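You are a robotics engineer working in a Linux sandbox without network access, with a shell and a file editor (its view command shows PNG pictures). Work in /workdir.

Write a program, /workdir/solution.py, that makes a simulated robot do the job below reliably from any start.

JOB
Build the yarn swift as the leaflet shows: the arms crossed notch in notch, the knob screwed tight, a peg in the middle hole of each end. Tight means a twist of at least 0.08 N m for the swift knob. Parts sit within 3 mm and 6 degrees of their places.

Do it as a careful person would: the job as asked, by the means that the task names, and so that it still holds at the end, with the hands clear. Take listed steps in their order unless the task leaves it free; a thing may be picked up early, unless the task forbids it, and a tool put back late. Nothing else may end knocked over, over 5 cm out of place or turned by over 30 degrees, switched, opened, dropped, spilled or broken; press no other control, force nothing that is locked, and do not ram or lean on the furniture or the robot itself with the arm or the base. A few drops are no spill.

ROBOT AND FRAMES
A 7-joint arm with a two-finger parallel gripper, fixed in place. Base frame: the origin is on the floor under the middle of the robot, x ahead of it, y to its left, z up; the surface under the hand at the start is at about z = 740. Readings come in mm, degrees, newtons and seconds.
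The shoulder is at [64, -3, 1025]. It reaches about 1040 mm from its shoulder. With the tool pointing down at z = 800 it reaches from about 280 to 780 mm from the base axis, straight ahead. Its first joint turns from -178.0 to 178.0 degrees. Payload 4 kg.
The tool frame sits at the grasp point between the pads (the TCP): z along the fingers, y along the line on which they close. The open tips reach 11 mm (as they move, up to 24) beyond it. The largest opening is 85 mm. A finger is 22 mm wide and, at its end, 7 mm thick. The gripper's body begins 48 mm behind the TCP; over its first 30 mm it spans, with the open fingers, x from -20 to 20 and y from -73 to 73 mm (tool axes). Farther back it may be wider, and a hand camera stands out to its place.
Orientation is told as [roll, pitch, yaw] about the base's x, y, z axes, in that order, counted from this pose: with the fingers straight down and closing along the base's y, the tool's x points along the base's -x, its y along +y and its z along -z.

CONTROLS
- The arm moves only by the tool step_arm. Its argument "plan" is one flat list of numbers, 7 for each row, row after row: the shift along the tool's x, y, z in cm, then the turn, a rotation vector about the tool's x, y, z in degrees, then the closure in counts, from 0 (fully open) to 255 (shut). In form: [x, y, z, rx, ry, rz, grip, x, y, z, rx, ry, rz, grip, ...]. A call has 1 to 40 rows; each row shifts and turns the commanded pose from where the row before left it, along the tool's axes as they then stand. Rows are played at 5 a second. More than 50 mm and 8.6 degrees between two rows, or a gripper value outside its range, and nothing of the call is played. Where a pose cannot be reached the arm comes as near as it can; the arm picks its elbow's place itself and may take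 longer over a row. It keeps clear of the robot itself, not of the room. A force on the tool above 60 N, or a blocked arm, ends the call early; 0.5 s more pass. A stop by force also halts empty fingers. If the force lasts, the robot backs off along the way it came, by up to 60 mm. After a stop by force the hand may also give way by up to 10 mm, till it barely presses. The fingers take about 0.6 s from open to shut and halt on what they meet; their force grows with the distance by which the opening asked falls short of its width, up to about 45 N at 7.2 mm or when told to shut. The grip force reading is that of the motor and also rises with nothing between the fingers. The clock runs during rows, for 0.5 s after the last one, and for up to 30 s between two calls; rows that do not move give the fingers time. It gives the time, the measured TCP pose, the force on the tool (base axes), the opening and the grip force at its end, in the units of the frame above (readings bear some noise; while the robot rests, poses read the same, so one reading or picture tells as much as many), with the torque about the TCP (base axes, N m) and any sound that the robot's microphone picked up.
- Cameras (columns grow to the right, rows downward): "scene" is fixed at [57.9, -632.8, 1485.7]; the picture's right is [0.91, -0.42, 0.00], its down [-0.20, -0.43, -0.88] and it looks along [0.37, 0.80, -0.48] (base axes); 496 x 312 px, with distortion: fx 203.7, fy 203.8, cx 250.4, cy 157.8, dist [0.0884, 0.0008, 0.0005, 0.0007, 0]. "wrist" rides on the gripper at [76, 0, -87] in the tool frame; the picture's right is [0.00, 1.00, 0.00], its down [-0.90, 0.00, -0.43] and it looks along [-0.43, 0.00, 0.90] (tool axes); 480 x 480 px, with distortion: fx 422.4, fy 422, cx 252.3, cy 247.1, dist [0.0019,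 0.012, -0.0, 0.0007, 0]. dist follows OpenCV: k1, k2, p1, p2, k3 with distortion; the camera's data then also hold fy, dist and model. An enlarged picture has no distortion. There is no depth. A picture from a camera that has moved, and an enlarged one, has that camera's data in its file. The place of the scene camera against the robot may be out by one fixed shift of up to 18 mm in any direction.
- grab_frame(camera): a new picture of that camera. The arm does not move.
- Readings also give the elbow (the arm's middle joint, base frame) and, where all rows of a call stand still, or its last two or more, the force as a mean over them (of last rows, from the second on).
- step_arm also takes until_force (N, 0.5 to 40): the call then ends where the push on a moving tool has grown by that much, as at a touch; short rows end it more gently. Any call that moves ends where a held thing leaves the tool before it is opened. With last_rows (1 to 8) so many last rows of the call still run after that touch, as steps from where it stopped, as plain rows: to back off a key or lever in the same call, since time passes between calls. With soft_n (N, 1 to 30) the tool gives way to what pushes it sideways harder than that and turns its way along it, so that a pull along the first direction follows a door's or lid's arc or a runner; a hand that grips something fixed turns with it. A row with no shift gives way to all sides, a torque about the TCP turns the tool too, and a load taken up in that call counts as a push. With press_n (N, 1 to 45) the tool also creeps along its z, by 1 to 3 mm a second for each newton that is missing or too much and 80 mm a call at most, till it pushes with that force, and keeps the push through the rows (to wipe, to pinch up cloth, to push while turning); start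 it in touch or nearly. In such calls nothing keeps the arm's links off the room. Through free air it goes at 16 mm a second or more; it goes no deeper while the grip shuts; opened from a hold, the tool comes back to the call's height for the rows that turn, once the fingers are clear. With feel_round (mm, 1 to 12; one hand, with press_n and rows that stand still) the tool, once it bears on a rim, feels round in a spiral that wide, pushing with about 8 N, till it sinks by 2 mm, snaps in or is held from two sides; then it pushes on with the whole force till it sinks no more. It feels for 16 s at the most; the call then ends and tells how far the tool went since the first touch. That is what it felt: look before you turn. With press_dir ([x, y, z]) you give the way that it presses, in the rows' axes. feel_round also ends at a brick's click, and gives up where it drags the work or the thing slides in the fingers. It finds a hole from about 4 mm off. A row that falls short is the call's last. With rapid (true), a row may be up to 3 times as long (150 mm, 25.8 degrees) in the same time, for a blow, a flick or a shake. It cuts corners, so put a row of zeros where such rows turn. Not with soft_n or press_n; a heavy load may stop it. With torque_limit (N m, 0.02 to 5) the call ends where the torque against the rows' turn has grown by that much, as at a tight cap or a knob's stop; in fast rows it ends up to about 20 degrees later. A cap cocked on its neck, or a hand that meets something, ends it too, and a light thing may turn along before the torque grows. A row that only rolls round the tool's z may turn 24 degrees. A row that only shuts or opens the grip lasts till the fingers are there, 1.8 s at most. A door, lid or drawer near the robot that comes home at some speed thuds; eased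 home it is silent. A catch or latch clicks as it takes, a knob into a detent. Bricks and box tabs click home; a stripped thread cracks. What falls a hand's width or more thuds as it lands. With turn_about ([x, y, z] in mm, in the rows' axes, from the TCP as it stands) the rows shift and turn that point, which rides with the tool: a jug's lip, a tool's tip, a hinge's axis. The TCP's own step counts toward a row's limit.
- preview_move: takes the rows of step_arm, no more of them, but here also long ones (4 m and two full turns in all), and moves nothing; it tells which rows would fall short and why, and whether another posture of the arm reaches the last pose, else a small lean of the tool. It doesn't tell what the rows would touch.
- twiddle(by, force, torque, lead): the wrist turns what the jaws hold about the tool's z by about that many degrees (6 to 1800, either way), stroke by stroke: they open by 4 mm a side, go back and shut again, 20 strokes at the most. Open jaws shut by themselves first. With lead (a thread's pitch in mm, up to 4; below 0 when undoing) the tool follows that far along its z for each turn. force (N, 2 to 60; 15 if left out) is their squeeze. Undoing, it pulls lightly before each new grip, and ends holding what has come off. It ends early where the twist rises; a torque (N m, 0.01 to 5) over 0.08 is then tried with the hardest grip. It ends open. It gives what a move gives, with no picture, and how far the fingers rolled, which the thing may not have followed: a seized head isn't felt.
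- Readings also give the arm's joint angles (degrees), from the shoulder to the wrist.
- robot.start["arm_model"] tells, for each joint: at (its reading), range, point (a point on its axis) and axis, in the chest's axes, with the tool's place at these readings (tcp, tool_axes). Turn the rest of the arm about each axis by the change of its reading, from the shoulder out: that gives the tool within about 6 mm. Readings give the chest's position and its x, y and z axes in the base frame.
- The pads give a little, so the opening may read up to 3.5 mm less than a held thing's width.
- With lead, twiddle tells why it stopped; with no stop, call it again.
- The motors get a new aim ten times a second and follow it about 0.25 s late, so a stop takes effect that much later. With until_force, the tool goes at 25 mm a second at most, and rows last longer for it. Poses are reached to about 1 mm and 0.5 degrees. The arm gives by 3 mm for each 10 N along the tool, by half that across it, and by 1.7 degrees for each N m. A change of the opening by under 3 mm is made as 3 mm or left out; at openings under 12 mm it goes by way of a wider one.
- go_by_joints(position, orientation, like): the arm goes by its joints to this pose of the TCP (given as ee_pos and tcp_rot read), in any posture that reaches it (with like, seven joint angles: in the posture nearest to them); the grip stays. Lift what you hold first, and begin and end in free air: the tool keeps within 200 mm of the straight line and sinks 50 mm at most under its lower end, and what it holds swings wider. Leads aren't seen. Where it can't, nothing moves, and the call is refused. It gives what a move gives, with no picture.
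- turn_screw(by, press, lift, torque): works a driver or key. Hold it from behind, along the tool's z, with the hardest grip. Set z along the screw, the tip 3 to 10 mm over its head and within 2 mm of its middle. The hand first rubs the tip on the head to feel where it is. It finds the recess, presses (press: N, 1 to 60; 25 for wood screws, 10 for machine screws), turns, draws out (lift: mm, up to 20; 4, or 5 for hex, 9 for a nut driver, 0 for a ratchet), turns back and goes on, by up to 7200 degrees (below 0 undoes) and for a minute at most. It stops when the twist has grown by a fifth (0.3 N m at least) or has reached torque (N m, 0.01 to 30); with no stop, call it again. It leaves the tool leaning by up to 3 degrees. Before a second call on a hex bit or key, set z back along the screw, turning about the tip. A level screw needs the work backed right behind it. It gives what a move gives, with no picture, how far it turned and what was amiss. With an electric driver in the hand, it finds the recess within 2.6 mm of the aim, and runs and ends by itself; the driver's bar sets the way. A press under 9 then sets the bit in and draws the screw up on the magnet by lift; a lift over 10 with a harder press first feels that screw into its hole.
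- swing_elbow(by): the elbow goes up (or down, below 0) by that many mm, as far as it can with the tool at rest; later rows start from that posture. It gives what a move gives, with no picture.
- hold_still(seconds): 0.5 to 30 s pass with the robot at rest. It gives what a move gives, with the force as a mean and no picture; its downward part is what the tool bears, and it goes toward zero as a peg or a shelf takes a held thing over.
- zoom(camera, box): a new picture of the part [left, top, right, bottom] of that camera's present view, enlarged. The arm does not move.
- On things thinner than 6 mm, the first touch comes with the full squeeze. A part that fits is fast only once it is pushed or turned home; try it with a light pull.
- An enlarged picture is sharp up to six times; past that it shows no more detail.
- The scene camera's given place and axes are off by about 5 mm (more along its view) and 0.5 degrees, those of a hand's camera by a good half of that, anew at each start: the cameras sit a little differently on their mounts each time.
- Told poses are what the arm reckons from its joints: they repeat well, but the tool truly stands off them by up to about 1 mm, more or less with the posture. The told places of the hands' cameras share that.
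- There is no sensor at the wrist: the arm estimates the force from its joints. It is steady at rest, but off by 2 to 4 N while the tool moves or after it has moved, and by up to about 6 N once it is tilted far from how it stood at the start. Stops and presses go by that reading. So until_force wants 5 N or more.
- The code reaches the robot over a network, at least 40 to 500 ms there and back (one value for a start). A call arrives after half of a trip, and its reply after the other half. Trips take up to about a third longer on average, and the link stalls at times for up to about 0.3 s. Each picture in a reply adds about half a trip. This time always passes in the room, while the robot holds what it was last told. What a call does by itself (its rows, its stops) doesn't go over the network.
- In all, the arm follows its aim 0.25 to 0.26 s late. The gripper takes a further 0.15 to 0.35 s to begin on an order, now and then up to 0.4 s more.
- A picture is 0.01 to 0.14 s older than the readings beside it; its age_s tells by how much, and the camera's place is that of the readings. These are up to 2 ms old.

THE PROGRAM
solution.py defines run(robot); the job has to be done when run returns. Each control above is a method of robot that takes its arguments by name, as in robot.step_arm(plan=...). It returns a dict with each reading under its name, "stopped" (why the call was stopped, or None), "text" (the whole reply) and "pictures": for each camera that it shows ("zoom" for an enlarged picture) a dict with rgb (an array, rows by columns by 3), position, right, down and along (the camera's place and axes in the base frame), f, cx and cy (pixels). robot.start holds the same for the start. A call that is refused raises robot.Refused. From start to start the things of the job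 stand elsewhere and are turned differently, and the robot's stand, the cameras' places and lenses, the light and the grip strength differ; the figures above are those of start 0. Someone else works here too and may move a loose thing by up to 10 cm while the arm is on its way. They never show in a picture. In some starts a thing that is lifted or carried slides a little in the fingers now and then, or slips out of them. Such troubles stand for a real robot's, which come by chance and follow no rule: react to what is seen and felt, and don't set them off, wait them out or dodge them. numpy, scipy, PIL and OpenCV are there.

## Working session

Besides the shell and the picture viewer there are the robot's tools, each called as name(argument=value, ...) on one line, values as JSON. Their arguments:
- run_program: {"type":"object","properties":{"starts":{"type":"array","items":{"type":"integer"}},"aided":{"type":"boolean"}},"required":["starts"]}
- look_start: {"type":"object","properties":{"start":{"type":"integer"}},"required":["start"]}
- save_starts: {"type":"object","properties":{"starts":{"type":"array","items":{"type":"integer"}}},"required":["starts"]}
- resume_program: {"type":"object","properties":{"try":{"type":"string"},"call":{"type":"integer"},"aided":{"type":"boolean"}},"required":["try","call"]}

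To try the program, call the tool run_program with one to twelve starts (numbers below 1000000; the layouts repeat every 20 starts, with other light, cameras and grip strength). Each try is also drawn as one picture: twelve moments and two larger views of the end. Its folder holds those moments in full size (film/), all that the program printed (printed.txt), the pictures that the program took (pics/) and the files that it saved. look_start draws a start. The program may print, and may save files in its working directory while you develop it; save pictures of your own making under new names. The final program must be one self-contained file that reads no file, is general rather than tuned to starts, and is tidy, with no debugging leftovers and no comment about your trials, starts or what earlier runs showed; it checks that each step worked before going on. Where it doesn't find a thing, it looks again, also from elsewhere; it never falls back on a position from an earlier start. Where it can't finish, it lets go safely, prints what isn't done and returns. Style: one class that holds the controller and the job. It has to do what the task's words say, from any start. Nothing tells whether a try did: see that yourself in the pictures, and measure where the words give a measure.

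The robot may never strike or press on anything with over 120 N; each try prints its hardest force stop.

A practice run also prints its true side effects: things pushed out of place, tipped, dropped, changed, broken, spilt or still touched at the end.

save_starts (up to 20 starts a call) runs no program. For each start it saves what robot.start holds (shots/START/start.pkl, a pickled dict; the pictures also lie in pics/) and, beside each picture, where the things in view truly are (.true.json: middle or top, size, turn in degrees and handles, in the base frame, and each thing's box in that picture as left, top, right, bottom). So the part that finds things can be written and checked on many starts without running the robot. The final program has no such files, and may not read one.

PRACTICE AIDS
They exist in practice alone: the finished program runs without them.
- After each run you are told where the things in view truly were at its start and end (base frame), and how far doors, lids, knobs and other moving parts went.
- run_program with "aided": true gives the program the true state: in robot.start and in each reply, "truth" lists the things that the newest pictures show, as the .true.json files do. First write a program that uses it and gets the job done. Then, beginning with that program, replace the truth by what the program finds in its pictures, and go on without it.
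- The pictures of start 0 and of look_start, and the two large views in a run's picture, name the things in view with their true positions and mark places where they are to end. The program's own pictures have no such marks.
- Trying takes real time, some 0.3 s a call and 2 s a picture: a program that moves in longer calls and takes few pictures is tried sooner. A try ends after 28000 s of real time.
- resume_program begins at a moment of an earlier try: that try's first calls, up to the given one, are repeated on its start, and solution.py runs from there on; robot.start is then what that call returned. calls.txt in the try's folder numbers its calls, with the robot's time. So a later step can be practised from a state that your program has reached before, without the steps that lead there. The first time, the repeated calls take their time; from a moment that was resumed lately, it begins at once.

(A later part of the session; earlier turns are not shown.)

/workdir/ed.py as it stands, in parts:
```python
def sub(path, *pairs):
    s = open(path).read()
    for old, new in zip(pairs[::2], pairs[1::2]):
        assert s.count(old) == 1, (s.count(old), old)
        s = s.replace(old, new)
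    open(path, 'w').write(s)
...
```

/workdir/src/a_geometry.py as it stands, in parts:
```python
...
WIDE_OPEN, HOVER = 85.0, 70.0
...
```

```bash
cd /workdir && cat src/c_arm.py && sed -n 1,400p src/d_job.py
```

```text
# ---------------------------------------------------------------- the robot's arm

def links_of(start):
    """The shoulder's place, the lengths of the links, and joint ranges that keep off stretched postures."""
    model = start["arm_model"]
    points = np.array(model["point"] + [model["tcp"]]) + start["chest position"]
    low, high = np.array(model["range"]).T
    low[3], low[5] = 14, 6
    return SimpleNamespace(shoulder=np.r_[points[0, :2], points[1, 2]], low=low, high=high,
                           lengths=norm(points[[3, 5, 7]] - points[[1, 3, 5]], axis=1))


def posture(links, tool):
    """The joint angles, with the elbow straight up, that reach a pose; None where there are none."""
    (upper, fore, hand), along = links.lengths, tool[:3, 2]
    wrist = tool[:3, 3] - hand * along - links.shoulder
    cosine = (wrist @ wrist - upper ** 2 - fore ** 2) / (2 * upper * fore)
    if abs(cosine) > 1:
        return None
    elbow = np.arccos(cosine)
    lift = np.arccos(wrist[2] / norm(wrist)) - np.arctan2(fore * np.sin(elbow), upper + fore * cosine)
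    outward = unit(wrist * FLAT)
    forearm, sideways = outward * np.sin(lift + elbow) + Z * np.cos(lift + elbow), np.cross(Z, outward)
    twist = np.arctan2(-along @ sideways, along @ np.cross(sideways, forearm))
    hinge = sideways * np.cos(twist) + np.cross(sideways, forearm) * np.sin(twist)
    roll = np.arctan2(np.cross(hinge, tool[:3, 1]) @ along, -hinge @ tool[:3, 1])
    joints = np.degrees([np.arctan2(wrist[1], wrist[0]), lift, 0, elbow, twist,
                         np.arccos(np.clip(forearm @ along, -1, 1)), roll])
    return joints if ((joints > links.low) & (joints < links.high)).all() else None


def strain(links, tool):
    """How awkward a pose is for the arm: infinite at or near the limits of its joints."""
    joints = posture(links, tool)
    margin = -1 if joints is None else min((joints - links.low).min(), (links.high - joints).min())
    return np.inf if margin < 8 else 30 / margin + abs(joints[4]) / 60 + abs(joints[6]) / 90


def passable(links, poses):
    """Whether the arm can follow these poses without a jump in any joint."""
    joints = [posture(links, pose) for pose in poses]
    return all(angles is not None for angles in joints) and np.abs(np.diff(joints, axis=0)).max() < 50


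def line(start, end, step, long_way=False):
    """Poses along a straight move, at most step mm apart, from the start to the end."""
    first = tool_angles(start[:3, :3])
    change, shift = wrap(tool_angles(end[:3, :3]) - first), end[:3, 3] - start[:3, 3]
    change[0] -= long_way * np.copysign(360, change[0])
    count = 1 + int(max(norm(shift) / step, np.abs(change).sum() / np.clip(step / 4, 1, 8)))
    return [pose_of(start[:3, 3] + share * shift, tool_axes(*first + share * change))
            for share in np.linspace(0, 1, count + 1)]


def raised(pose, rise):
    return shifted(pose, Z * rise)


def gap_between(pose, other):
    """The distance and the angle between two poses."""
    return norm(difference(pose, other).reshape(2, 3), axis=1)


# ---------------------------------------------------------------- ways to hold and to lay parts

def arm_grasps(pose):
    """Tool poses across an arm, beside its notch, with the camera over the bore."""
    across = min(pose[:3, 1], pose[:3, 2], key=lambda axis: abs(axis[2]))
    for (rank, (offset, lean)), side in product(enumerate(((32, 0), (50, 0), (40, 20), (70, 0), (45, -20))), (1, -1)):
        x = side * pose[:3, 0]
        z = np.cross(x, across) * -np.sign(np.cross(x, across)[2])
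        y = np.cross(z, x)
        yield 3 * rank, pose_of(pose[:3, 3] - offset * x - 17 * z, turn(y * lean) @ np.c_[x, y, z])


def turned_grasps(kind, pose, leans):
    """Tool poses that close squarely on a turned part's axis."""
    axis, point = pose[:3, 2], place(pose, Z * GRIP_HEIGHTS[kind])
    yaws = range(0, 360, 15) if abs(axis[2]) > 0.95 else (heading(axis), heading(-axis))
    offsets = [(0, 0, 0)] if axis[2] > 0.95 else [(4, 0, -17)]
    for (rank, lean), yaw, offset in product(enumerate(leans), yaws, offsets):
        axes = tool_axes(yaw, lean)
        axes = swing(axes[:, 1], axes[:, 1] - axes[:, 1] @ axis * axis) @ axes
        yield 2 * rank, pose_of(point + axes @ offset, axes)


def spun(pose, axis, step=15):
    return [nudged(pose, np.r_[0, 0, 0, axis * angle]) for angle in range(0, 360, step)]


def onto_axis(pose, target):
    """A turned part's pose moved by the least turn onto that of a target."""
    return pose_of(target[:3, 3], swing(pose[:3, 2], target[:3, 2]) @ pose[:3, :3])


class SwiftBuilder:
    """Drives the robot and builds the swift. A RuntimeError is a mishap to look into and then try again."""

    def __init__(self, robot):
        self.robot = robot
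        self.links = links_of(robot.start)
        self.parts, self.home = {}, {}
        self.held = self.in_hand = self.board = self.block = None
        self.floor = TABLE + BOARD_THICKNESS
        self.asked = WIDE_OPEN
        self.calibrated = self.tight = False
        self.note(robot.start)
        self.mount = told_mount(robot.start["pictures"]["wrist"], self.tool)

    # ------------------------------------------------------------ moving

    def note(self, reply):
        """Take in the readings of a call, and tell why it stopped."""
        axes = Rotation.from_euler("xyz", reply["tcp_rot"], degrees=True).as_matrix() @ tool_axes(0)
        self.tool, self.force, self.opening = pose_of(reply["ee_pos"], axes), reply["ft_force"], reply["grip_width"]
        self.aim = self.tool
        if self.held:
            self.parts[self.held] = self.tool @ self.in_hand
            if self.opening < 8:
                name, self.held = self.held, None
                raise RuntimeError(f"the {name} slipped out of the fingers")
        return reply.get("stopped")

    def follow(self, poses, **options):
        """Play the steps between these poses, and come to rest.

        The joints stick and slip, so only part of the error that is left goes into the start of the next move.
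        """
        closure = round(255 * (1 - self.asked / WIDE_OPEN))
        steps = [inv(before) @ after for before, after in zip(poses, poses[1:] + poses[-1:])]
        rows = [[*step[:3, 3] / 10, *turn_of(step[:3, :3]), closure] for step in steps]
        for first in range(0, len(rows), 40):
            stopped = self.note(self.robot.step_arm(plan=np.ravel(rows[first:first + 40]).tolist(), **options))
            if stopped:
                return stopped
        if "press_n" not in options and (gap_between(self.tool, poses[-1]) < (3, 2)).all():
            self.aim = nudged(poses[-1], 0.4 * (len(poses) > 1) * difference(self.tool, poses[-1]))
        return None

    def move(self, goal, step=20, **options):
        return self.follow(line(self.aim, goal, step), **options)

    def rise(self, height, step=20):
        self.move(raised(self.aim, height), step)

    def set_opening(self, opening):
        if opening != self.asked:
            self.asked = opening
            self.follow([self.aim])

    def settle(self, goal, rises=(), again=3):
        """Come down on a pose by way of these heights over it, and land anew while the hand ends beside it."""
        for rise in (*rises, 0):
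            self.move(raised(goal, rise), 8)
        for _ in range(again):
            if (np.abs(difference(self.tool, goal)) < (0.35, 0.35, 0.5, 0.35, 0.35, 0.35)).all():
                break
            self.follow(line(self.aim, raised(goal, 2.5), 8) + line(raised(goal, 2.5), goal, 8))

    def feel_to(self, goal, step=5, limit=8):
        """Move gently to a pose; False where something is in the way."""
        before, last = self.force, self.tool
        for attempt in range(6):
            if not self.move(goal, step, until_force=limit):
                return gap_between(self.tool, goal)[0] < 4
            if norm(np.subtract(self.force, before)) > limit or attempt and gap_between(self.tool, last)[0] < 1:
                break
            last = self.tool
        return gap_between(self.tool, goal)[0] < 1

    def route(self, start, goal):
        """The lowest clear way: straight up, across, and straight down."""
        step = 16 if self.held else 30
        lowest = min(start[2, 3], goal[2, 3])
        for height, long_way in product(np.arange(lowest, max(lowest + 1, TABLE + 360), 12), (False, True)):
            above = [raised(pose, max(0, height - pose[2, 3])) for pose in (start, goal)]
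            legs = line(start, above[0], step), line(*above, step, long_way), line(above[1], goal, step)
            poses = sum(legs, [])
            if passable(self.links, poses) and all(self.free(pose) for pose in legs[1][:1] + legs[1][::-1]):
                return poses
        return None

    def travel(self, goal):
        poses = self.route(self.aim, goal)
        if not poses:
            legs = [self.route(self.aim, self.hub()), self.route(self.hub(), goal)]
            if not all(legs):
                raise RuntimeError("there is no clear way")
            poses = legs[0] + legs[1]
        stopped = self.follow(poses)
        if stopped or (gap_between(self.tool, goal) > (6, 3)).any():
            raise RuntimeError(f"the hand did not arrive: {stopped or 'out of reach'}")

    def hub(self):
        """A high pose in the middle of the work, with room to turn."""
        outward = unit(((self.tool if self.board is None else self.board)[:3, 3] - self.links.shoulder) * FLAT)
        return pose_of(self.links.shoulder * FLAT + 470 * outward + Z * (TABLE + 330), tool_axes(heading(-outward), 15))

    def unwind(self):
        """Rise, and go by the joints to the hub with the elbow straight up."""
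        self.rise(max(0, TABLE + 240 - self.tool[2, 3]))
        goal = self.hub()
        angles = Rotation.from_matrix(goal[:3, :3] @ tool_axes(0)).as_euler("xyz", degrees=True)
        try:
            self.note(self.robot.go_by_joints(position=goal[:3, 3].tolist(), orientation=angles.tolist(),
                                              like=posture(self.links, goal).tolist()))
        except self.robot.Refused:
            self.move(goal)

    # ------------------------------------------------------------ room to move

    def ground(self, points):
        """The height of the table, the board or the pegs' block under points."""
        if self.board is None:
            return np.full(np.shape(points)[:-1], self.floor)
        local = place(inv(self.board), points)[..., :2]
        heights = np.where(((local > BOARD_EDGES[0] - 4) & (local < BOARD_EDGES[1] + 4)).all(axis=-1), self.floor, TABLE)
        if self.block is not None:
            heights = heights + BLOCK_HEIGHT * (np.abs(local - self.block) < BLOCK_SIZE / 2 + 2).all(axis=-1)
        return heights

    def room(self, tool, opening, skip=None, load=None):
        """How far the hand, with a part in it, is from the other parts and the leaflet, and how high over the ground."""
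        boxes = hand_boxes(opening)
        corners = place(tool, box_corners(boxes))
        if load is not None:
            corners = np.r_[corners, place(tool @ load, SURFACES[kind_of(skip)])]
        gaps = [100.0]
        if self.board is not None:
            behind = place(inv(self.board), corners)[:, 1]
            gaps.append((LEAFLET_DISTANCE + LEAFLET_SLOPE * (corners[:, 2] - TABLE) - behind).min())
        for kind, pose in self.others(skip):
            points = place(pose, SURFACES[kind])
            points = points[points[:, 2] > corners[:, 2].min() - 40]
            gaps.append(box_distance(boxes, place(inv(tool), points)).min(initial=100))
            if load is not None:
                gaps.append(distance(kind_of(skip), place(inv(tool @ load), points)).min(initial=100))
        return min(gaps), (corners[:, 2] - self.ground(corners)).min()

    def free(self, tool):
        """Whether the hand as it is may pass through this pose."""
        gap, height = self.room(tool, self.opening, self.held, self.in_hand if self.held else None)
        return gap > 12 and height > 25

    def accessible(self, tool, kind, margin, skip=None):
        """Whether the open hand can come straight down to this pose."""
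        rooms = (self.room(raised(tool, rise), OPENINGS[kind], skip) for rise in (0, 20, 45, HOVER))
        return (np.isfinite(strain(self.links, raised(tool, HOVER)))
                and all(gap > margin and height > 1.5 for gap, height in rooms))

    # ------------------------------------------------------------ seeing

    def others(self, name):
        return [(kind_of(other), pose) for other, pose in self.parts.items() if other != name]

    def look(self):
        return make_view(self.robot.grab_frame(camera="wrist")["pictures"]["wrist"], self.tool, self.opening, self.mount)

    def viewpoint(self, target, span, aside=0, lean=25):
        """A pose that has a point in the middle of the picture, as near to the wish as the arm and the room allow."""
        outward = heading(self.links.shoulder - target)
        changes = product((0, 25, -25, 50, -50, 80, -80, 120, -120), (0, 12, -12, 24, -25, 36), (0, 60, 120))
        for more_aside, more_lean, farther in sorted(changes, key=lambda change: np.abs(change) @ (1, 2, 1)):
            axes = tool_axes(outward + aside + more_aside, lean + more_lean)
            sight = axes @ self.mount[:3, 2]
            tool = pose_of(target - (span + farther) * sight - axes @ self.mount[:3, 3], axes)
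            if np.isfinite(strain(self.links, tool)) and (np.array(self.room(tool, self.opening)) > (25, 50)).all():
                return tool
        return None

    def looks(self, *wishes):
        """Pictures from those of the wished viewpoints that can be reached."""
        for wish in wishes:
            tool = self.viewpoint(*wish)
            if tool is not None:
                self.travel(tool)
                yield self.look()

    def refit(self, name, views, spread, reach):
        """Correct a part's pose from pictures; False where they do not show it there."""
        found = fit(views, kind_of(name), self.parts[name], spread, reach, self.others(name))
        if found.score > GOOD_FIT and found.amount > 12:
            self.parts[name] = found.pose
            return True
        return False

    def still_there(self, name, view):
        """Follow small moves of a part that rests on something."""
        return self.refit(name, [view], (3, 3, 0.3, 0.2, 0.2, 2 if name in ARMS else 0.01), 4)

    def check_hold(self, view):
        """Measure how the held part sits in the fingers, where it may have slid."""
        kind, axes, others = kind_of(self.held), self.tool[:3, :3], self.others(self.held)
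        found = fit([view], kind, self.tool @ self.in_hand, (2, 0.6, 2, 0.6, 2, 0.6), 2.5, others, axes)
        if found.score < GOOD_FIT + 0.1:
            guesses = [self.tool @ pose_of((x, 0, z), turn(Y * angle)) @ self.in_hand
                       for angle, (x, z) in product((0, 8, -8, 18, -18), ((0, 0), (-4, 8), (8, 0), (-8, 0)))]
            slid = [fit([view], kind, guess, (6, 0.6, 6, 0.6, 8, 0.6), 6, others, axes) for guess in guesses]
            found = max([found] + [other for other in slid if other.amount > 0.5 * found.amount],
                        key=lambda other: other.score)
        if found.score < GOOD_FIT - 0.1:
            raise RuntimeError(f"the {self.held} does not show in the fingers as it should")
        self.parts[self.held], self.in_hand = found.pose, inv(self.tool) @ found.pose

    # ------------------------------------------------------------ finding

    def guesses(self, kind, view, point, turns):
        """Poses, on the ground in these turns, of a part whose middle shows at a point."""
        sight = (point - view.camera[:3, 3]) / (point[2] - view.camera[2, 3])
        poses = [resting(kind, axes, point * FLAT + Z * self.ground(point)) for axes in turns]
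        return [shifted(pose, sight * FLAT * (place(pose, MIDDLES[kind])[2] - point[2])) for pose in poses]

    def sightings(self, name, view):
        """For each thing in a picture that may be this part, the poses that it may have."""
        kind, others = kind_of(name), self.others(name)
        if kind == "foot":
            return [self.guesses(kind, view, point, [np.eye(3)])
                    for point in find_blobs(view, kind, self.floor + 10, 65, 0.08)]
        if kind == "knob":
            turns = [np.eye(3), turn(X * 180)] + [turn(Z * angle) @ turn(Y * 90) for angle in range(0, 360, 45)]
            return [self.guesses(kind, view, point, turns)
                    for point in find_blobs(view, kind, self.floor + 15, 15, 0.15, others)]
        if kind == "peg":
            return [self.guesses(kind, view, middle, [turn(Z * way) @ turn(Y * tilt) for way, tilt in
                                                      product((angle, angle + 180), (90, 65, 115))])
                    for middle, angle in find_bars(view, kind, self.floor + 9, PEG_LENGTH - 10, 16, 0.08, others)]
        return [[pose for along in (0, 25, -25, 50, -50, 75, -75) for pose in self.guesses(
                    kind, view, middle + along * direction(angle), [turn(Z * angle) @ turn(X * roll) for roll in (0, 180)])]
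                for middle, angle in find_bars(view, kind, self.floor + 15, ARM_LENGTH, ARM_WIDTH, 0.08, others)]

    def rough_fits(self, name, views, guesses):
        """Fits from each guess, the best first, without those that land on a known part."""
        kind = kind_of(name)
        spread = (15, 15, 3, 1, 1, 0.01) if kind == "foot" else (15, 15, 6, 8, 8, 12)
        fits = [fit(views, kind, guess, spread, 14 if kind != "knob" else 8, self.others(name)) for guess in guesses]
        return sorted((found for found in fits if found.amount > 20 and all(
            norm(place(found.pose, MIDDLES[kind]) - place(pose, MIDDLES[kind])) > 12 or abs(
                found.pose[:3, 0] @ pose[:3, 0]) < 0.9 and kind == "arm"
            for other, pose in self.others(name) if other == kind)), key=lambda found: -found.score)

    def lay(self, name, views):
        """Take a part that nearly lies level on the ground as lying exactly so, where the pictures agree."""
        kind, pose = kind_of(name), self.parts[name]
        middle, axis = place(pose, MIDDLES[kind]), pose[:3, 2]
        level = swing(axis, Z * np.sign(axis[2]) if abs(axis[2]) > 0.7 else axis * FLAT) @ pose[:3, :3]
        self.parts[name] = resting(kind, level, middle * FLAT + Z * self.ground(middle))
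        near = (gap_between(self.parts[name], pose) < ((8, 12) if kind == "knob" else (3, 2))).all()
        if not (near and self.refit(name, views, (3, 3, 0.05, 0.05, 0.05, 2), 3)):
            self.parts[name] = pose

    def confirm(self, name, guesses):
        """Look closely from two sides, and take the guess that the pictures bear out."""
        kind = kind_of(name)
        middle, span = place(guesses[0], MIDDLES[kind]), 330 if kind in ("arm", "foot") else 210
        views = list(self.looks((middle, span, 0, 25), (middle, span, 60, 0)))
        fits = self.rough_fits(name, views, guesses)
        if not fits or fits[0].score < GOOD_FIT:
            return False
        self.parts[name] = fits[0].pose
        self.lay(name, views)
        return True

    def sweep(self, near=None):
        """Pictures of the whole bench, beginning near a point: from above, then from the side."""
        if self.board is None:
            ahead = heading(self.tool[:3, 3] - self.links.shoulder)
            targets = [self.links.shoulder * FLAT + 560 * direction(ahead + aside) + Z * self.floor
                       for aside in (0, 30, -30, 60, -60)]
        else:
            targets = list(place(self.board, [(x, y, 0) for y in (-70, 90) for x in (0, 170, -170, 330, -330)]))
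        if near is not None:
            targets = [near * FLAT + Z * self.floor] + sorted(targets, key=lambda target: norm(target - near))
        for span, aside, lean in ((460, 0, 25), (340, 80, 5)):
            yield from self.looks(*[(target, span, aside, lean) for target in targets])

    def find(self, name, near=None, views=()):
        """Find a part in pictures at hand, or else where it last was, or else anywhere on the bench."""
        last = self.parts.pop(name, None)
        if last is not None:
            near = place(last, MIDDLES[kind_of(name)])
        for view in chain(views, self.sweep(near)):
            groups = [self.rough_fits(name, [view], guesses) for guesses in
                      self.sightings(name, view) + ([] if last is None else [[last]])]
            for fits in sorted(filter(None, groups), key=lambda fits: -fits[0].score):
                if fits[0].score > FAIR_FIT and self.confirm(name, [found.pose for found in fits[:10]]):
                    return
        raise LookupError(f"the {name} is nowhere to be seen")

    def find_pegs(self):
        """Find the pegs that stand in their block, and the board's direction from their pattern."""
        for view in self.sweep(place(self.board, X * BOARD_EDGES[0, 0] * 0.8)):
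            for centre in find_blobs(view, "peg", self.floor + BLOCK_HEIGHT, 60, 0.1, self.others(None)):
                top = centre * FLAT + Z * (self.floor + 1 + PEG_LENGTH)
                views = list(self.looks((top, 190, 0, 25), (top, 190, 70, 15)))
                fits = [fit(views, "peg", pose_of(head - Z * PEG_LENGTH), (3, 3, 0.3, 0.1, 0.1, 0.01), 3)
                        for head in find_heads(views, top, 200)] if views else []
                fits = sorted((found for found in fits if found.score > GOOD_FIT), key=lambda found: -found.score)
                if len(fits) >= 3:
                    self.parts.update(zip(PEGS, [found.pose for found in fits]))
                    places = [found.pose[:3, 3] for found in fits[:4]]
                    errors = [wrap(4 * (heading(b - a) - heading(self.board[:3, 0]))) / 4
                              for a, b in combinations(places, 2) if np.abs(norm(b - a) - PEG_SPACINGS).min() < 3]
                    self.board = nudged(self.board, np.r_[0, 0, 0, Z * np.median(errors or [0])])
                    local = place(inv(self.board), places)[:, :2]
                    self.block = (local.min(axis=0) + local.max(axis=0)) / 2
                    return
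        raise LookupError("the pegs are nowhere to be seen")

    def calibrate_camera(self):
        """Find how the camera sits on the hand, from the foot and the arms seen in several turns of it."""
        target = (self.parts["foot"][:3, 3] + self.parts["upper arm"][:3, 3]) / 2
        views = list(self.looks((target, 330, 0, 25), (target, 290, 80, 0), (target, 230, 0, 12), (target, 290, -80, 0)))
        for reach in (8, 3, 2):
            sightings = []
            for name in ("foot", *ARMS):
                axes = self.parts[name][:3, :3]
                level = swing(axes[:, 2], Z * np.sign(axes[2, 2])) @ axes
                self.parts[name] = resting(kind_of(name), level, self.parts[name][:3, 3] * FLAT + Z * self.floor)
                spread = (reach, reach, 0.5, 0.05, 0.05, 2 if name in ARMS else 0.01)
                fits = [fit([view], kind_of(name), self.parts[name], spread, reach, self.others(name)) for view in views]
                sightings += [(name, self.parts[name], found.matches[0]) for found in fits if found.score > FAIR_FIT]
            if len(sightings) < 6:
                raise RuntimeError("too little was seen to calibrate the camera")
            self.mount, self.floor = calibrate(sightings, self.mount, self.floor)
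            for view in views:
                view.camera = view.tool @ self.mount
            for name in ("foot", *ARMS):
                self.parts[name] = resting(kind_of(name), self.parts[name][:3, :3],
                                           self.parts[name][:3, 3] * FLAT + Z * self.floor)
                self.refit(name, views, (4, 4, 0.02, 0.02, 0.02, 1 if name in ARMS else 0.01), reach)
        self.calibrated = True

    def survey(self):
        """Find all the parts and calibrate the camera."""
        self.parts.clear()
        self.find("foot")
        foot = self.parts["foot"][:3, 3] * FLAT + Z * self.floor
        self.board = pose_of(foot, turn(Z * (heading(foot - self.links.shoulder) - 90)))
        for name in ARMS:
            self.find(name, place(self.board, -70 * Y))
        self.parts.update(zip(ARMS, sorted((self.parts[name] for name in ARMS), key=tilt_of)))
        self.calibrate_camera()
        along = self.parts["upper arm"][:3, 0]
        self.board = pose_of(self.parts["foot"][:3, 3] * FLAT + Z * self.floor, turn(Z * heading(along * np.sign(along @ self.board[:3, 0]))))
        self.find_pegs()
        self.find("knob", place(self.board, X * BOARD_EDGES[1, 0] * 0.75))
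        self.home = dict(self.parts)

    def look_round(self):
        """Check that every part is where it is thought to be, and find those that are not."""
        self.set_opening(WIDE_OPEN)
        targets = place(self.board, [(-170, 0, 40), (0, 0, 40), (170, 0, 40)])
        views = list(self.looks(*[(target, 370) for target in targets]))
        astray = [name for name in self.parts if not self.refit(name, views, (2, 2, 1, 1, 1, 2), 3)]
        last = {name: self.parts.pop(name) for name in astray}
        for name in astray:
            self.parts[name] = last[name]
            try:
                self.find(name)
            except LookupError as trouble:
                print(f"Lost: {trouble}.")
```

```bash
cd /workdir && sed -n 400,780p src/d_job.py; cat debug.py; cat build.sh; cat ed.py; cat dev.py
```

```text
                print(f"Lost: {trouble}.")

    # ------------------------------------------------------------ handling

    def grasps(self, name, leans=None):
        """The grasps that the arm can reach, the easiest first, raised till the fingertips clear the ground."""
        kind, pose = kind_of(name), self.parts[name]
        if leans is None:
            leans = (-28, -15, 0, -40, 15, 30) if tilt_of(pose) > 18 else (25, 35, 15, 45, 55)
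        tips = box_corners(hand_boxes(10 if kind == "peg" else 26)[[0, 4]])
        bottom = place(pose, SURFACES[kind])[:, 2].min()
        ranked = []
        for cost, tool in arm_grasps(pose) if kind == "arm" else turned_grasps(kind, pose, leans):
            corners = place(tool, tips)
            tool = raised(tool, max(0, (np.maximum(self.ground(corners), bottom) + 2.5 - corners[:, 2]).max()))
            ranked.append((cost + strain(self.links, tool), tool))
        return [tool for cost, tool in sorted(ranked, key=lambda entry: entry[0]) if np.isfinite(cost)]

    def delivery(self, name, tool, goals, margins=(8, 3)):
        """Of a part's goals, the one that is easiest to reach when it is held from this pose of the tool."""
        in_hand = inv(tool) @ self.parts[name]
        costs = [strain(self.links, goal @ inv(in_hand)) for goal in goals]
        for margin, index in product(margins, np.argsort(costs)):
            end = goals[index] @ inv(in_hand)
            upright = end[2, 2] < 0.05 and end[2, 0] > -0.7
            if np.isfinite(costs[index]) and upright and self.accessible(end, kind_of(name), margin, name):
                return goals[index]
        return None

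    def plan(self, name, goals, leans=None):
        """A grasp from which a part can be taken to one of its goals, which are a function of the grasp."""
        pose = self.parts[name]
        for margin, tool in product((7, 3), self.grasps(name, leans)):
            if self.accessible(tool, kind_of(name), margin) and self.delivery(name, tool, goals(tool), [margin]) is not None:
                lifts = (self.room(raised(tool, rise), OPENINGS[kind_of(name)], name, inv(tool) @ pose) for rise in (15, 35))
                if all(gap > -1 for gap, _ in lifts):
                    return tool
        return None

    def grasp(self, name, goals, leans=None):
        """Shut the fingers on a part, following it if it is moved meanwhile; False where no grasp will do."""
        kind = kind_of(name)
        for _ in range(5):
            tool = self.plan(name, goals, leans)
            if tool is None:
                return False
            in_hand = inv(tool) @ self.parts[name]
            self.set_opening(OPENINGS[kind])
            self.travel(raised(tool, HOVER))
            if self.still_there(name, self.look()):
                goal = self.parts[name] @ inv(in_hand)
                if self.feel_to(raised(goal, 6)) and self.still_there(name, self.look()):
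                    self.settle(self.parts[name] @ inv(in_hand), (3,))
                    self.set_opening(0)
                    if self.opening > 12:
                        self.held, self.in_hand = name, inv(self.tool) @ self.parts[name]
                        return True
                    self.set_opening(OPENINGS[kind])
                self.rise(tool[2, 3] + HOVER - self.tool[2, 3])
            self.set_opening(WIDE_OPEN)
            self.find(name)
        raise RuntimeError(f"the {name} could not be gripped")

    def lift(self):
        if not self.feel_to(raised(self.aim, 25), limit=14):
            raise RuntimeError(f"the {self.held} is caught")
        self.check_hold(self.look())

    def release(self):
        """Open the fingers, a little at first, rise clear, and look."""
        name, self.held = self.held, None
        self.set_opening(self.opening + 5)
        self.set_opening(OPENINGS[kind_of(name)])
        self.rise(HOVER)
        return self.look()

    def free_spots(self, name, axes):
        """Poses for a part on the board, in easy reach and clear of the other parts and of the cross to be."""
        spots = [(x, y, 0.5) for y in (-70, 80, -120) for x in (105, -105, 150, -150)]
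        if name in ARMS:
            spots = [(x, y, 0.5) for y in (-170, -115, -145) for x in (0, 60, -30)]
        poses = [resting(kind_of(name), axes, spot) for spot in place(self.board, spots)
                 if norm((spot - self.links.shoulder) * FLAT) < self.links.lengths[:2].sum() - 45]
        return [pose for pose in poses if all(
            distance(kind_of(name), place(inv(pose) @ other, SURFACES[kind])).min() > 12
            for kind, other in self.others(name))]

    def parkings(self, name, tool):
        """Goals on the board that bring a part upright, or as near to it as one grasp can."""
        pose = self.parts[name]
        if name in ARMS:
            level = turn(Z * wrap(2 * (heading(self.board[:3, 0]) - heading(pose[:3, 0]))) / 2) @ pose[:3, :3]
            return self.free_spots(name, level)
        tilt = tilt_of(pose)
        axes = (swing(pose[:3, 2], Z) if tilt < 120 and name == "knob" else turn(tool[:3, 1] * 90)) @ pose[:3, :3]
        return [nudged(shifted(spot, (middle - turn(Z * angle) @ middle)), np.r_[0, 0, 0, Z * angle])
                for spot in self.free_spots(name, axes) for middle in [axes @ MIDDLES[kind_of(name)]]
                for angle in range(0, 360, 30)]

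    def put_down(self):
        """Set the held part down on a free spot of the board."""
        name = self.held
        goal = self.delivery(name, self.tool, self.parkings(name, self.tool))
        if goal is None:
            raise RuntimeError(f"there is no place for the {name}")
        self.travel(raised(goal @ inv(self.in_hand), 35))
        self.check_hold(self.look())
        goal = onto_axis(self.parts[name], goal)
        self.feel_to(goal @ inv(self.in_hand), 3, 6)
        view = self.release()
        if self.refit(name, [view], (3, 3, 1, 2, 2, 2), 4):
            self.lay(name, [view])
        else:
            self.find(name)

    def park(self, name):
        if not self.grasp(name, lambda tool: self.parkings(name, tool)):
            raise RuntimeError(f"the {name} cannot be reached")
        self.lift()
        self.put_down()

    # ------------------------------------------------------------ the job

    def seat(self, name):
        """Where an arm or the knob belongs: centred on the part under it."""
        if name == "knob":
            return pose_of(self.parts["foot"][:3, 3] * FLAT + Z * (self.floor + KNOB_SEAT))
        if name == "lower arm":
            under, axes = self.parts["foot"], self.board[:3, :3]
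        else:
            under = self.parts["lower arm"]
            axes = turn(Z * (heading(under[:3, 0]) + 90)) @ turn(X * 180)
        return pose_of(under[:3, 3] * FLAT + Z * (self.floor + WASHER_TOP + ARM_HEIGHT / 2), axes)

    def seated(self, name):
        if not {name, "foot", "lower arm"} <= self.parts.keys():
            return False
        pose, seat = self.parts[name], self.seat(name)
        crossed = name != "upper arm" or abs(pose[:3, 0] @ seat[:3, 1]) < 0.1
        return norm(pose[:3, 3] - seat[:3, 3]) < 3 and angle_between(pose[:3, 2], seat[:3, 2]) < 6 and crossed

    def hole(self, arm, end):
        """Where a peg belongs in a middle hole."""
        pose = self.parts[arm]
        up = pose[:3, 2] * np.sign(pose[2, 2])
        return pose_of(place(pose, X * end * MIDDLE_HOLE) + up * (ARM_HEIGHT / 2 - PIN_LENGTH), swing(Z, up))

    def peg_in(self, arm, end):
        hole = self.hole(arm, end)
        return next((name for name in PEGS if name in self.parts and norm(self.parts[name][:3, 3] - hole[:3, 3]) < 4
                     and angle_between(self.parts[name][:3, 2], hole[:3, 2]) < 6), None)

    def make_way(self):
        """Move the knob aside if the cross would cover it."""
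        reach = np.abs(place(inv(self.seat("lower arm")), self.parts["knob"][:3, 3])[:2])
        if reach.min() < 55 and reach.max() < ARM_LENGTH / 2 + 50:
            self.park("knob")

    def sight_stud(self):
        """Measure the held part and the stud, with whatever is on it, from just beside it."""
        view = self.look()
        self.check_hold(view)
        for name in ("foot", *[arm for arm in ARMS if arm != self.held and self.seated(arm)]):
            if not self.refit(name, [view], (1.5, 1.5, 0.02, 0.02, 0.02, 0.01 if name == "foot" else 1), 3):
                raise RuntimeError(f"the {name} is not where it was")

    def enter(self, goal, over, depth):
        """Bring a held part from just over an opening into it, trying a little to each side where it catches."""
        for aside in (0 * X, X, -X, Y, -Y):
            self.settle(shifted(goal, Z * over + 0.7 * goal[:3, :3] @ aside), (5, 2.5))
            if self.feel_to(shifted(goal, Z * (over - depth) + 0.7 * goal[:3, :3] @ aside), 1.5, 6):
                return True
        return False

    def fit_arm(self, name):
        """Put an arm on the stud: the lower one along the board, the upper one across it, notch in notch."""
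        def goals(_=None):
            return spun(self.seat(name), Z, 180)

        def seating():
            return min(goals(), key=lambda goal: gap_between(goal, chosen)[1]) @ inv(self.in_hand)

        if not self.grasp(name, goals):
            raise RuntimeError(f"the {name} cannot be reached")
        self.lift()
        chosen = self.delivery(name, self.tool, goals())
        if chosen is None:
            raise RuntimeError(f"the {name} cannot be brought to the stud")
        stud = STUD_TOP - WASHER_TOP
        for _ in range(2):
            beside = 45 * seating()[:3, 1] * FLAT
            self.travel(shifted(seating(), Z * (stud + 20) + beside * np.sign(beside @ (self.tool - seating())[:3, 3])))
            self.sight_stud()
            self.travel(raised(seating(), stud + 16))
            if self.enter(seating(), stud + 2, 9) and self.enter(seating(), ARM_HEIGHT / 2 + 2, 8):
                self.feel_to(raised(seating(), 0.3), 1.5, 6)
                view = self.release()
                if not (self.refit(name, [view], (1.5, 1.5, 3, 1, 1, 1.5), 3) and self.seated(name)):
                    raise RuntimeError(f"the {name} does not sit on the stud")
                self.parts[name] = pose_of(self.seat(name)[:3, 3], onto_axis(self.parts[name], self.seat(name))[:3, :3])
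                self.refit(name, [view], (1, 1, 0.02, 0.02, 0.02, 1), 2)
                return
            self.rise(seating()[2, 3] + stud + 20 - self.tool[2, 3], 5)
        raise RuntimeError(f"the {name} does not go on the stud")

    def roll(self, angle, **options):
        return self.follow([self.aim @ pose_of(axes=turn(Z * share * angle))
                            for share in np.linspace(0, 1, 2 + abs(angle) // 12)], **options)

    def start_thread(self):
        """Bring the held knob onto the stud, turn it back and then forward; False where its thread does not take."""
        yaw = heading(self.links.shoulder - self.seat("knob")[:3, 3]) + 30
        axes = tool_axes(yaw)

        def seating():
            return pose_of(self.seat("knob")[:3, 3] - axes @ self.in_hand[:3, 3], axes)

        rise = STUD_TOP - KNOB_SEAT
        self.travel(shifted(seating(), Z * (rise + 25) - 45 * axes[:, 0]))
        self.sight_stud()
        if angle_between(self.in_hand[:3, 2], -Z) > 2.5 or norm(self.in_hand[:2, 3]) > 1.5:
            return False
        self.travel(raised(seating(), rise + 16))
        self.settle(raised(seating(), rise + 2), (5, 2.5))
        self.feel_to(raised(seating(), rise - 4), 1, 6)
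        self.follow([self.aim] * 3, press_n=4)
        self.roll(-120, press_n=4)
        self.roll(280, press_n=4)
        if self.tool[2, 3] < seating()[2, 3] + rise - 3.5:
            return True
        self.rise(25, 5)
        return False

    def tighten(self):
        """Screw the knob down till the twist rises, centring the hand on it between the turns."""
        self.held = None
        for _ in range(8):
            left = self.parts["knob"][2, 3] - self.seat("knob")[2, 3]
            stopped = self.note(self.robot.twiddle(by=float(np.clip(left / THREAD_PITCH * 360 + 180, 360, 720)), force=15,
                                                   torque=KNOB_TORQUE, lead=THREAD_PITCH))
            self.set_opening(OPENINGS["knob"])
            if not self.refit("knob", [self.look()], (0.3, 0.3, 3, 0.1, 0.1, 0.01), 3):
                break
            if stopped and "torque" in stopped and self.seated("knob"):
                self.tight = True
                break
            self.settle(pose_of(self.parts["knob"][:3, 3] + Z * KNOB_HEIGHT, tool_axes(tool_angles(self.tool[:3, :3])[0])))
        self.rise(HOVER)
        if not self.tight:
            raise RuntimeError("the knob did not come tight")

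    def fit_knob(self):
        def goals(_):
            return spun(onto_axis(self.parts["knob"], self.seat("knob")), Z, 90)

        for _ in range(6):
            on_stud = norm((self.parts["knob"] - self.seat("knob"))[:2, 3]) < 3
            if tilt_of(self.parts["knob"]) > 5 or not self.grasp("knob", goals, [0]):
                self.park("knob")
                continue
            if not on_stud:
                self.lift()
            if on_stud or self.start_thread():
                return self.tighten()
            self.put_down()
        raise RuntimeError("the knob does not go on the stud")

    def fit_peg(self, arm, end):
        placed = [self.peg_in(*hole) for hole in HOLES]
        spare = sorted((name for name in PEGS if name in self.parts and name not in placed),
                       key=lambda name: (tilt_of(self.parts[name]) > 18, -place(inv(self.board), self.parts[name][:3, 3])[0]))
        for name in spare:
            def goals(_):
                hole = self.hole(arm, end)
                return spun(onto_axis(self.parts[name], hole), hole[:3, 2])

            if self.grasp(name, goals):
                break
        else:
            raise LookupError("no other peg can be reached")
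        self.lift()
        chosen = self.delivery(name, self.tool, goals(None))
        if chosen is None:
            raise RuntimeError(f"the {name} cannot be brought to its hole")

        def seating(rise=0.0):
            hole = self.hole(arm, end)
            upright = onto_axis(axes_wanted @ self.in_hand, hole)
            return shifted(upright @ inv(self.in_hand), hole[:3, 2] * rise)

        def measure(spread, reach):
            view = self.look()
            self.check_hold(view)
            return self.refit(arm, [view], spread, reach)

        axes_wanted = chosen @ inv(self.in_hand)
        for _ in range(3):
            self.travel(shifted(seating(PIN_LENGTH + 35), 35 * unit(-seating()[:3, 2] * FLAT)))
            if not measure((0.5, 0.5, 0.05, 2, 2, 3), 8):
                raise RuntimeError(f"the {arm} is not where it was")
            self.travel(seating(PIN_LENGTH + 16))
            self.settle(seating(PIN_LENGTH + 2), (5, 2.5))
            before = self.hole(arm, end)
            if (self.feel_to(seating(PIN_LENGTH - 7), 1.5, 6) and measure((0.3, 0.3, 0.05, 1.5, 1.5, 1), 4)
                    and gap_between(self.hole(arm, end), before)[0] < 3):
                self.settle(seating(0.3), (5, 2.5), 1)
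                view = self.release()
                self.refit(arm, [view], (0.3, 0.3, 0.05, 2, 2, 2), 5)
                if not self.refit(name, [view], (2, 2, 3, 2, 2, 0.01), 4) or self.peg_in(arm, end) != name:
                    raise RuntimeError(f"the {name} does not stand in its hole")
                return
            self.move(seating(PIN_LENGTH + 20), 5)
        raise RuntimeError(f"the {name} does not go into its hole")

    def undone(self):
        """What the job still lacks, by what was last seen."""
        lacks = [f"the {name} is not on the stud" for name in ARMS if not self.seated(name)]
        if not (self.tight and self.seated("knob")):
            lacks.append("the knob is not tight")
        empty = sum(not (self.seated(arm) and self.peg_in(arm, end)) for arm, end in HOLES)
        return lacks + [f"{empty} of the pegs are not in their holes"] * (empty > 0)

    def build(self):
        """Take the leaflet's steps in their order, leaving out those that are done."""
        if not self.home:
            self.survey()
        for name in ("foot", *ARMS, "knob"):
            if name not in self.parts:
                self.find(name)
        if not self.seated("lower arm"):
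            self.make_way()
        for name in ARMS:
            if not self.seated(name):
                self.fit_arm(name)
        if not (self.tight and self.seated("knob")):
            self.fit_knob()
        for hole in HOLES:
            if not self.peg_in(*hole):
                self.fit_peg(*hole)
        self.look_round()

    def let_go(self):
        """Set down whatever is held, and rise clear with the hand open."""
        try:
            if self.held:
                self.put_down()
        except (RuntimeError, LookupError):
            if self.held:
                self.feel_to(raised(self.tool, -self.room(self.tool, self.opening, self.held, self.in_hand)[1]))
        self.held = None
        self.set_opening(max(self.opening, OPENINGS["peg"]))
        self.unwind()
        self.set_opening(WIDE_OPEN)

    def run(self):
        self.unwind()
        troubled = False
        for _ in range(12):
            try:
                if troubled:
                    self.let_go()
                    if self.home:
                        self.look_round()
                troubled = False
                self.build()
                if not self.undone():
                    break
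            except (RuntimeError, self.robot.Refused) as trouble:
                print(f"Trying again, as {trouble}.")
                troubled = True
            except LookupError as trouble:
                print(f"Giving up, as {trouble}.")
                break
        self.let_go()
        lacks = self.undone()
        print("Not done: " + "; ".join(lacks) + "." if lacks else "The swift is built.")


def run(robot):
    SwiftBuilder(robot).run()


# ================================================================ development wrapper
import pickle as _pk, time as _tm, traceback as _tb
np.set_printoptions(precision=2, suppress=True, linewidth=220)
_out = open('log.txt', 'w'); _views = []; _st = {'depth': 0, 'clock': 0, 'truth': None, 'n': 0}
def _log(*a): print('%6.1f' % _st['clock'], ' ' * _st['depth'], *a, file=_out, flush=True)
def _fmt(x):
    if isinstance(x, np.ndarray) and x.shape == (4, 4): return '<%s|%s>' % (' '.join('%.1f' % v for v in x[:3, 3]), ' '.join('%.1f' % v for v in tool_angles(x[:3, :3])))
    if isinstance(x, (str, int, float, bool, np.bool_)) or x is None: return str(x)
    return '.'
def _part(p): return '%s ax %s h %.1f' % (p[:3, 3], p[:3, 2] * 57.3, heading(p[:3, 0]))
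def _truth(name, p):
    k = kind_of(name); m = place(p, MIDDLES[k])
    T = [t for t in _st['truth'] or [] if 'swift ' + k == t['name']]
    if not T: return ''
    t = min(T, key=lambda t: norm(m - t['centre']) + (5 * abs(t['tilt'] - tilt_of(p)) / 180))
    return 'err %s tilt %s yaw %s' % ((m - t['centre']).round(1), t['tilt'], t['yaw'])
def _wrap(n):
    f = getattr(SwiftBuilder, n)
    def g(self, *a, **k):
        _log(n, *[_fmt(x) for x in a]); _st['depth'] += 1
        try: r = f(self, *a, **k)
        except Exception as e:
            _st['depth'] -= 1
            if not getattr(e, '_seen', 0): _log('!!', n, repr(e), '' if isinstance(e, (RuntimeError,)) else _tb.format_exc()); e._seen = 1
            raise
        _st['depth'] -= 1
        if n in ('feel_to', 'settle'): _log('  =', r, difference(self.tool, a[0]), 'F', self.force)
        elif n == 'check_hold': _log('  in hand', self.in_hand[:3, 3], self.in_hand[:3, 2] * 57.3, 'sc %.2f' % _st['fit'].score, 'w', self.opening, _truth(self.held, self.parts[self.held]))
        elif n == 'calibrate_camera': _log('  mount', self.mount[:3, 3], self.floor)
        elif n in ('confirm', 'refit'): _log('  =', r, 'sc %.2f n %.0f' % (_st['fit'].score, _st['fit'].amount), *([_part(self.parts[a[0]]), _truth(a[0], self.parts[a[0]])] if a[0] in self.parts else []))
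        elif r is not None: _log('  =', _fmt(r))
        return r
    setattr(SwiftBuilder, n, g)
for _n in ('survey find confirm find_pegs calibrate_camera look_round grasp plan lift release put_down park fit_arm fit_knob fit_peg start_thread tighten '
           'feel_to settle enter check_hold refit unwind let_go').split() + globals().get('MORE', []):
    if hasattr(SwiftBuilder, _n): _wrap(_n)
_fit = fit
def fit(*a, **k):
    r = _fit(*a, **k); _st['fit'] = r; return r
_rough = SwiftBuilder.rough_fits
def _r(self, name, views, guesses):
    r = _rough(self, name, views, guesses)
    if r: _st['fit'] = r[0]; _log('rough', name, len(views), ' '.join('%.2f' % f.score for f in r[:4]), _part(r[0].pose))
    return r
SwiftBuilder.rough_fits = _r
_note = SwiftBuilder.note
def _n2(self, reply):
    _st['clock'] = reply.get('clock', 0); _st['truth'] = reply.get('truth') or _st['truth']
    if reply.get('stopped') or reply.get('heard'): _log('STOP', (reply.get('stopped') or '').split(';')[0], reply.get('heard'), reply['ee_pos'], reply['ft_force'], reply.get('fingers rolled', ''))
    if _st['clock'] > globals().get('LIMIT', 1500): raise SystemError('too long')
    return _note(self, reply)
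SwiftBuilder.note = _n2
def _look(self):
    d = self.robot.grab_frame(camera='wrist'); _st['truth'] = d.get('truth'); p = d['pictures']['wrist']
    _views.append(dict(picture=dict(p, rgb=cv2.imencode('.png', np.uint8(p['rgb']))[1]), tool=self.tool, opening=self.opening, mount=self.mount, parts=dict(self.parts), held=self.held,
                       in_hand=self.in_hand, truth=d.get('truth'), floor=self.floor, board=self.board, block=self.block, tight=self.tight, clock=_st['clock']))
    _log('LOOK', len(_views) - 1, _fmt(self.tool))
    return make_view(p, self.tool, self.opening, self.mount)
SwiftBuilder.look = _look
def run(robot):
    try:
        b = SwiftBuilder(robot)
        if 'HOOK' in globals(): HOOK(b)
        b.run()
    except Exception: _log(_tb.format_exc()); print('CRASH')
    finally:
        _pk.dump(dict(views=_views, model=robot.start['arm_model'], chest=robot.start['chest position']), open('views.pkl', 'wb')); _log('cpu', _tm.process_time())
#!/bin/bash
# build.sh [final] | build.sh [hookfile]
cd /workdir
if [ "$1" = final ]; then cat src/[a-d]_*.py > solution.py; else cat src/[a-d]_*.py $1 debug.py > solution.py; fi
python -m pyflakes solution.py 2>/dev/null | head; python -c "import solution"
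def sub(path, *pairs):
    s = open(path).read()
    for old, new in zip(pairs[::2], pairs[1::2]):
        assert s.count(old) == 1, (s.count(old), old)
        s = s.replace(old, new)
    open(path, 'w').write(s)
def method(name, new, path='/workdir/src/d_job.py'):
    import re
    s = open(path).read()
    m = re.search(r'^( *)def %s\(' % name, s, re.M); ind = m.group(1)
    e = re.compile(r'^\n+(?= {0,%d}\S)' % len(ind), re.M).search(s, m.end())
    end = e.start() if e else len(s)
    s = s[:m.start()] + (new.strip('\n') + '\n' if new else '') + s[end + (0 if new else 1):]
    open(path, 'w').write(s)
J = '/workdir/src/d_job.py'
import pickle,glob,sys,time
exec(open('src/a_geometry.py').read()+open('src/b_vision.py').read())
np.set_printoptions(precision=2,suppress=True,linewidth=200)
X0=np.array([1.84,-0.1,-2.19,-0.41,0.06,0.27])
def load(run,mount=None):
    V=[]
    for p in pickle.load(open('runs/%s/log.pkl'%run,'rb')):
        if mount is None: mount=told_mount(p,pose_of(p['p'],p['R']))
        v=make_view(p,pose_of(p['p'],p['R']),p['w'],mount); v.truth=p['truth']; v.mount=mount; V.append(v)
    return V
def tpose(t):
    c=np.array(t['centre']); R=turn(Z*t['yaw'])
    if 'arm' in t['name']: return 'arm',pose_of(c,R@turn(X*180*(t['tilt']>90)))
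    k=t['name'].split()[1]; return k,pose_of(c-Z*PROFILES[k][-1,1]/2,R)
def things(v): return [tpose(t) for t in v.truth if t['name'].startswith('swift')]
def draw(v,items,s=2,hand=False,crop=None,others=()):
    im=cv2.resize(np.uint8(v.rgb)[:,:,::-1],None,fx=s,fy=s,interpolation=cv2.INTER_CUBIC)
    for k,P in items:
        e=outline(k,place(inv(P),v.camera[:3,3])); pts=place(P,e[:,:3]); h=hidden(v,pts,others)
        for q,hh in zip(project(v,pts),h): cv2.circle(im,tuple(np.int32(np.round(((q+.5)*s-.5)*8))),8,(255,0,255) if hh else (0,255,0),-1,cv2.LINE_AA,3)
    if hand:
        for b in v.hand[:8]:
            q=project(v,place(v.tool,box_corners([b]))); cv2.polylines(im,[cv2.convexHull(np.int32(q*s))],True,(0,255,255),1)
    if crop is not None:
        c=np.int32(project(v,crop[0])*s); r=crop[1]; im=cv2.copyMakeBorder(im,r,r,r,r,0)[c[1]:c[1]+2*r,c[0]:c[0]+2*r]
    return im
def sheet(ims,cols,f='v/t1.png'):
    h=max(i.shape[0] for i in ims);w=max(i.shape[1] for i in ims); ims=[cv2.copyMakeBorder(i,0,h-i.shape[0],0,w-i.shape[1],0) for i in ims]
    while len(ims)%cols: ims.append(ims[0]*0)
    cv2.imwrite(f,np.vstack([np.hstack(ims[k:k+cols]) for k in range(0,len(ims),cols)]))
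def loadv(run):
    d=pickle.load(open(glob.glob('runs/%s*/views.pkl'%run)[0],'rb')); V=[]
    for p in d['views']:
        v=make_view(dict(p['picture'],rgb=cv2.imdecode(p['picture']['rgb'],1)),p['tool'],p['opening'],p['mount']); v.__dict__.update({k:p[k] for k in p if k not in('picture','tool')}); V.append(v)
    return V
def show(v,s=1.3,**k):
    items=[(kind_of(n),p) for n,p in v.parts.items()]
    im=draw(v,[],s=s)
    for n,(kk,P) in enumerate(items):
        e=outline(kk,place(inv(P),v.camera[:3,3])); pts=place(P,e[:,:3]); h=hidden(v,pts,items[:n]+items[n+1:])
        for q in project(v,pts)[~h]: cv2.circle(im,tuple(np.int32(np.round(((q+.5)*s-.5)*8))),7,(0,255,0),-1,cv2.LINE_AA,3)
    return im
```

```bash
cd /workdir && python - <<'E'
from ed import *
sub(J, 'closure = round(255 * (1 - self.asked / WIDE_OPEN))', 'closure = max(0, round(255 * (1 - self.asked / WIDE_OPEN)))')
E
cat h_none.py; echo 'LIMIT = 1300' > h_none.py; ./build.sh h_none.py; rm -rf runs/*/pics; df -h . | tail -1
```

```text
LIMIT = 900
/dev/vda        252G  2.0G   80G   3% /
```

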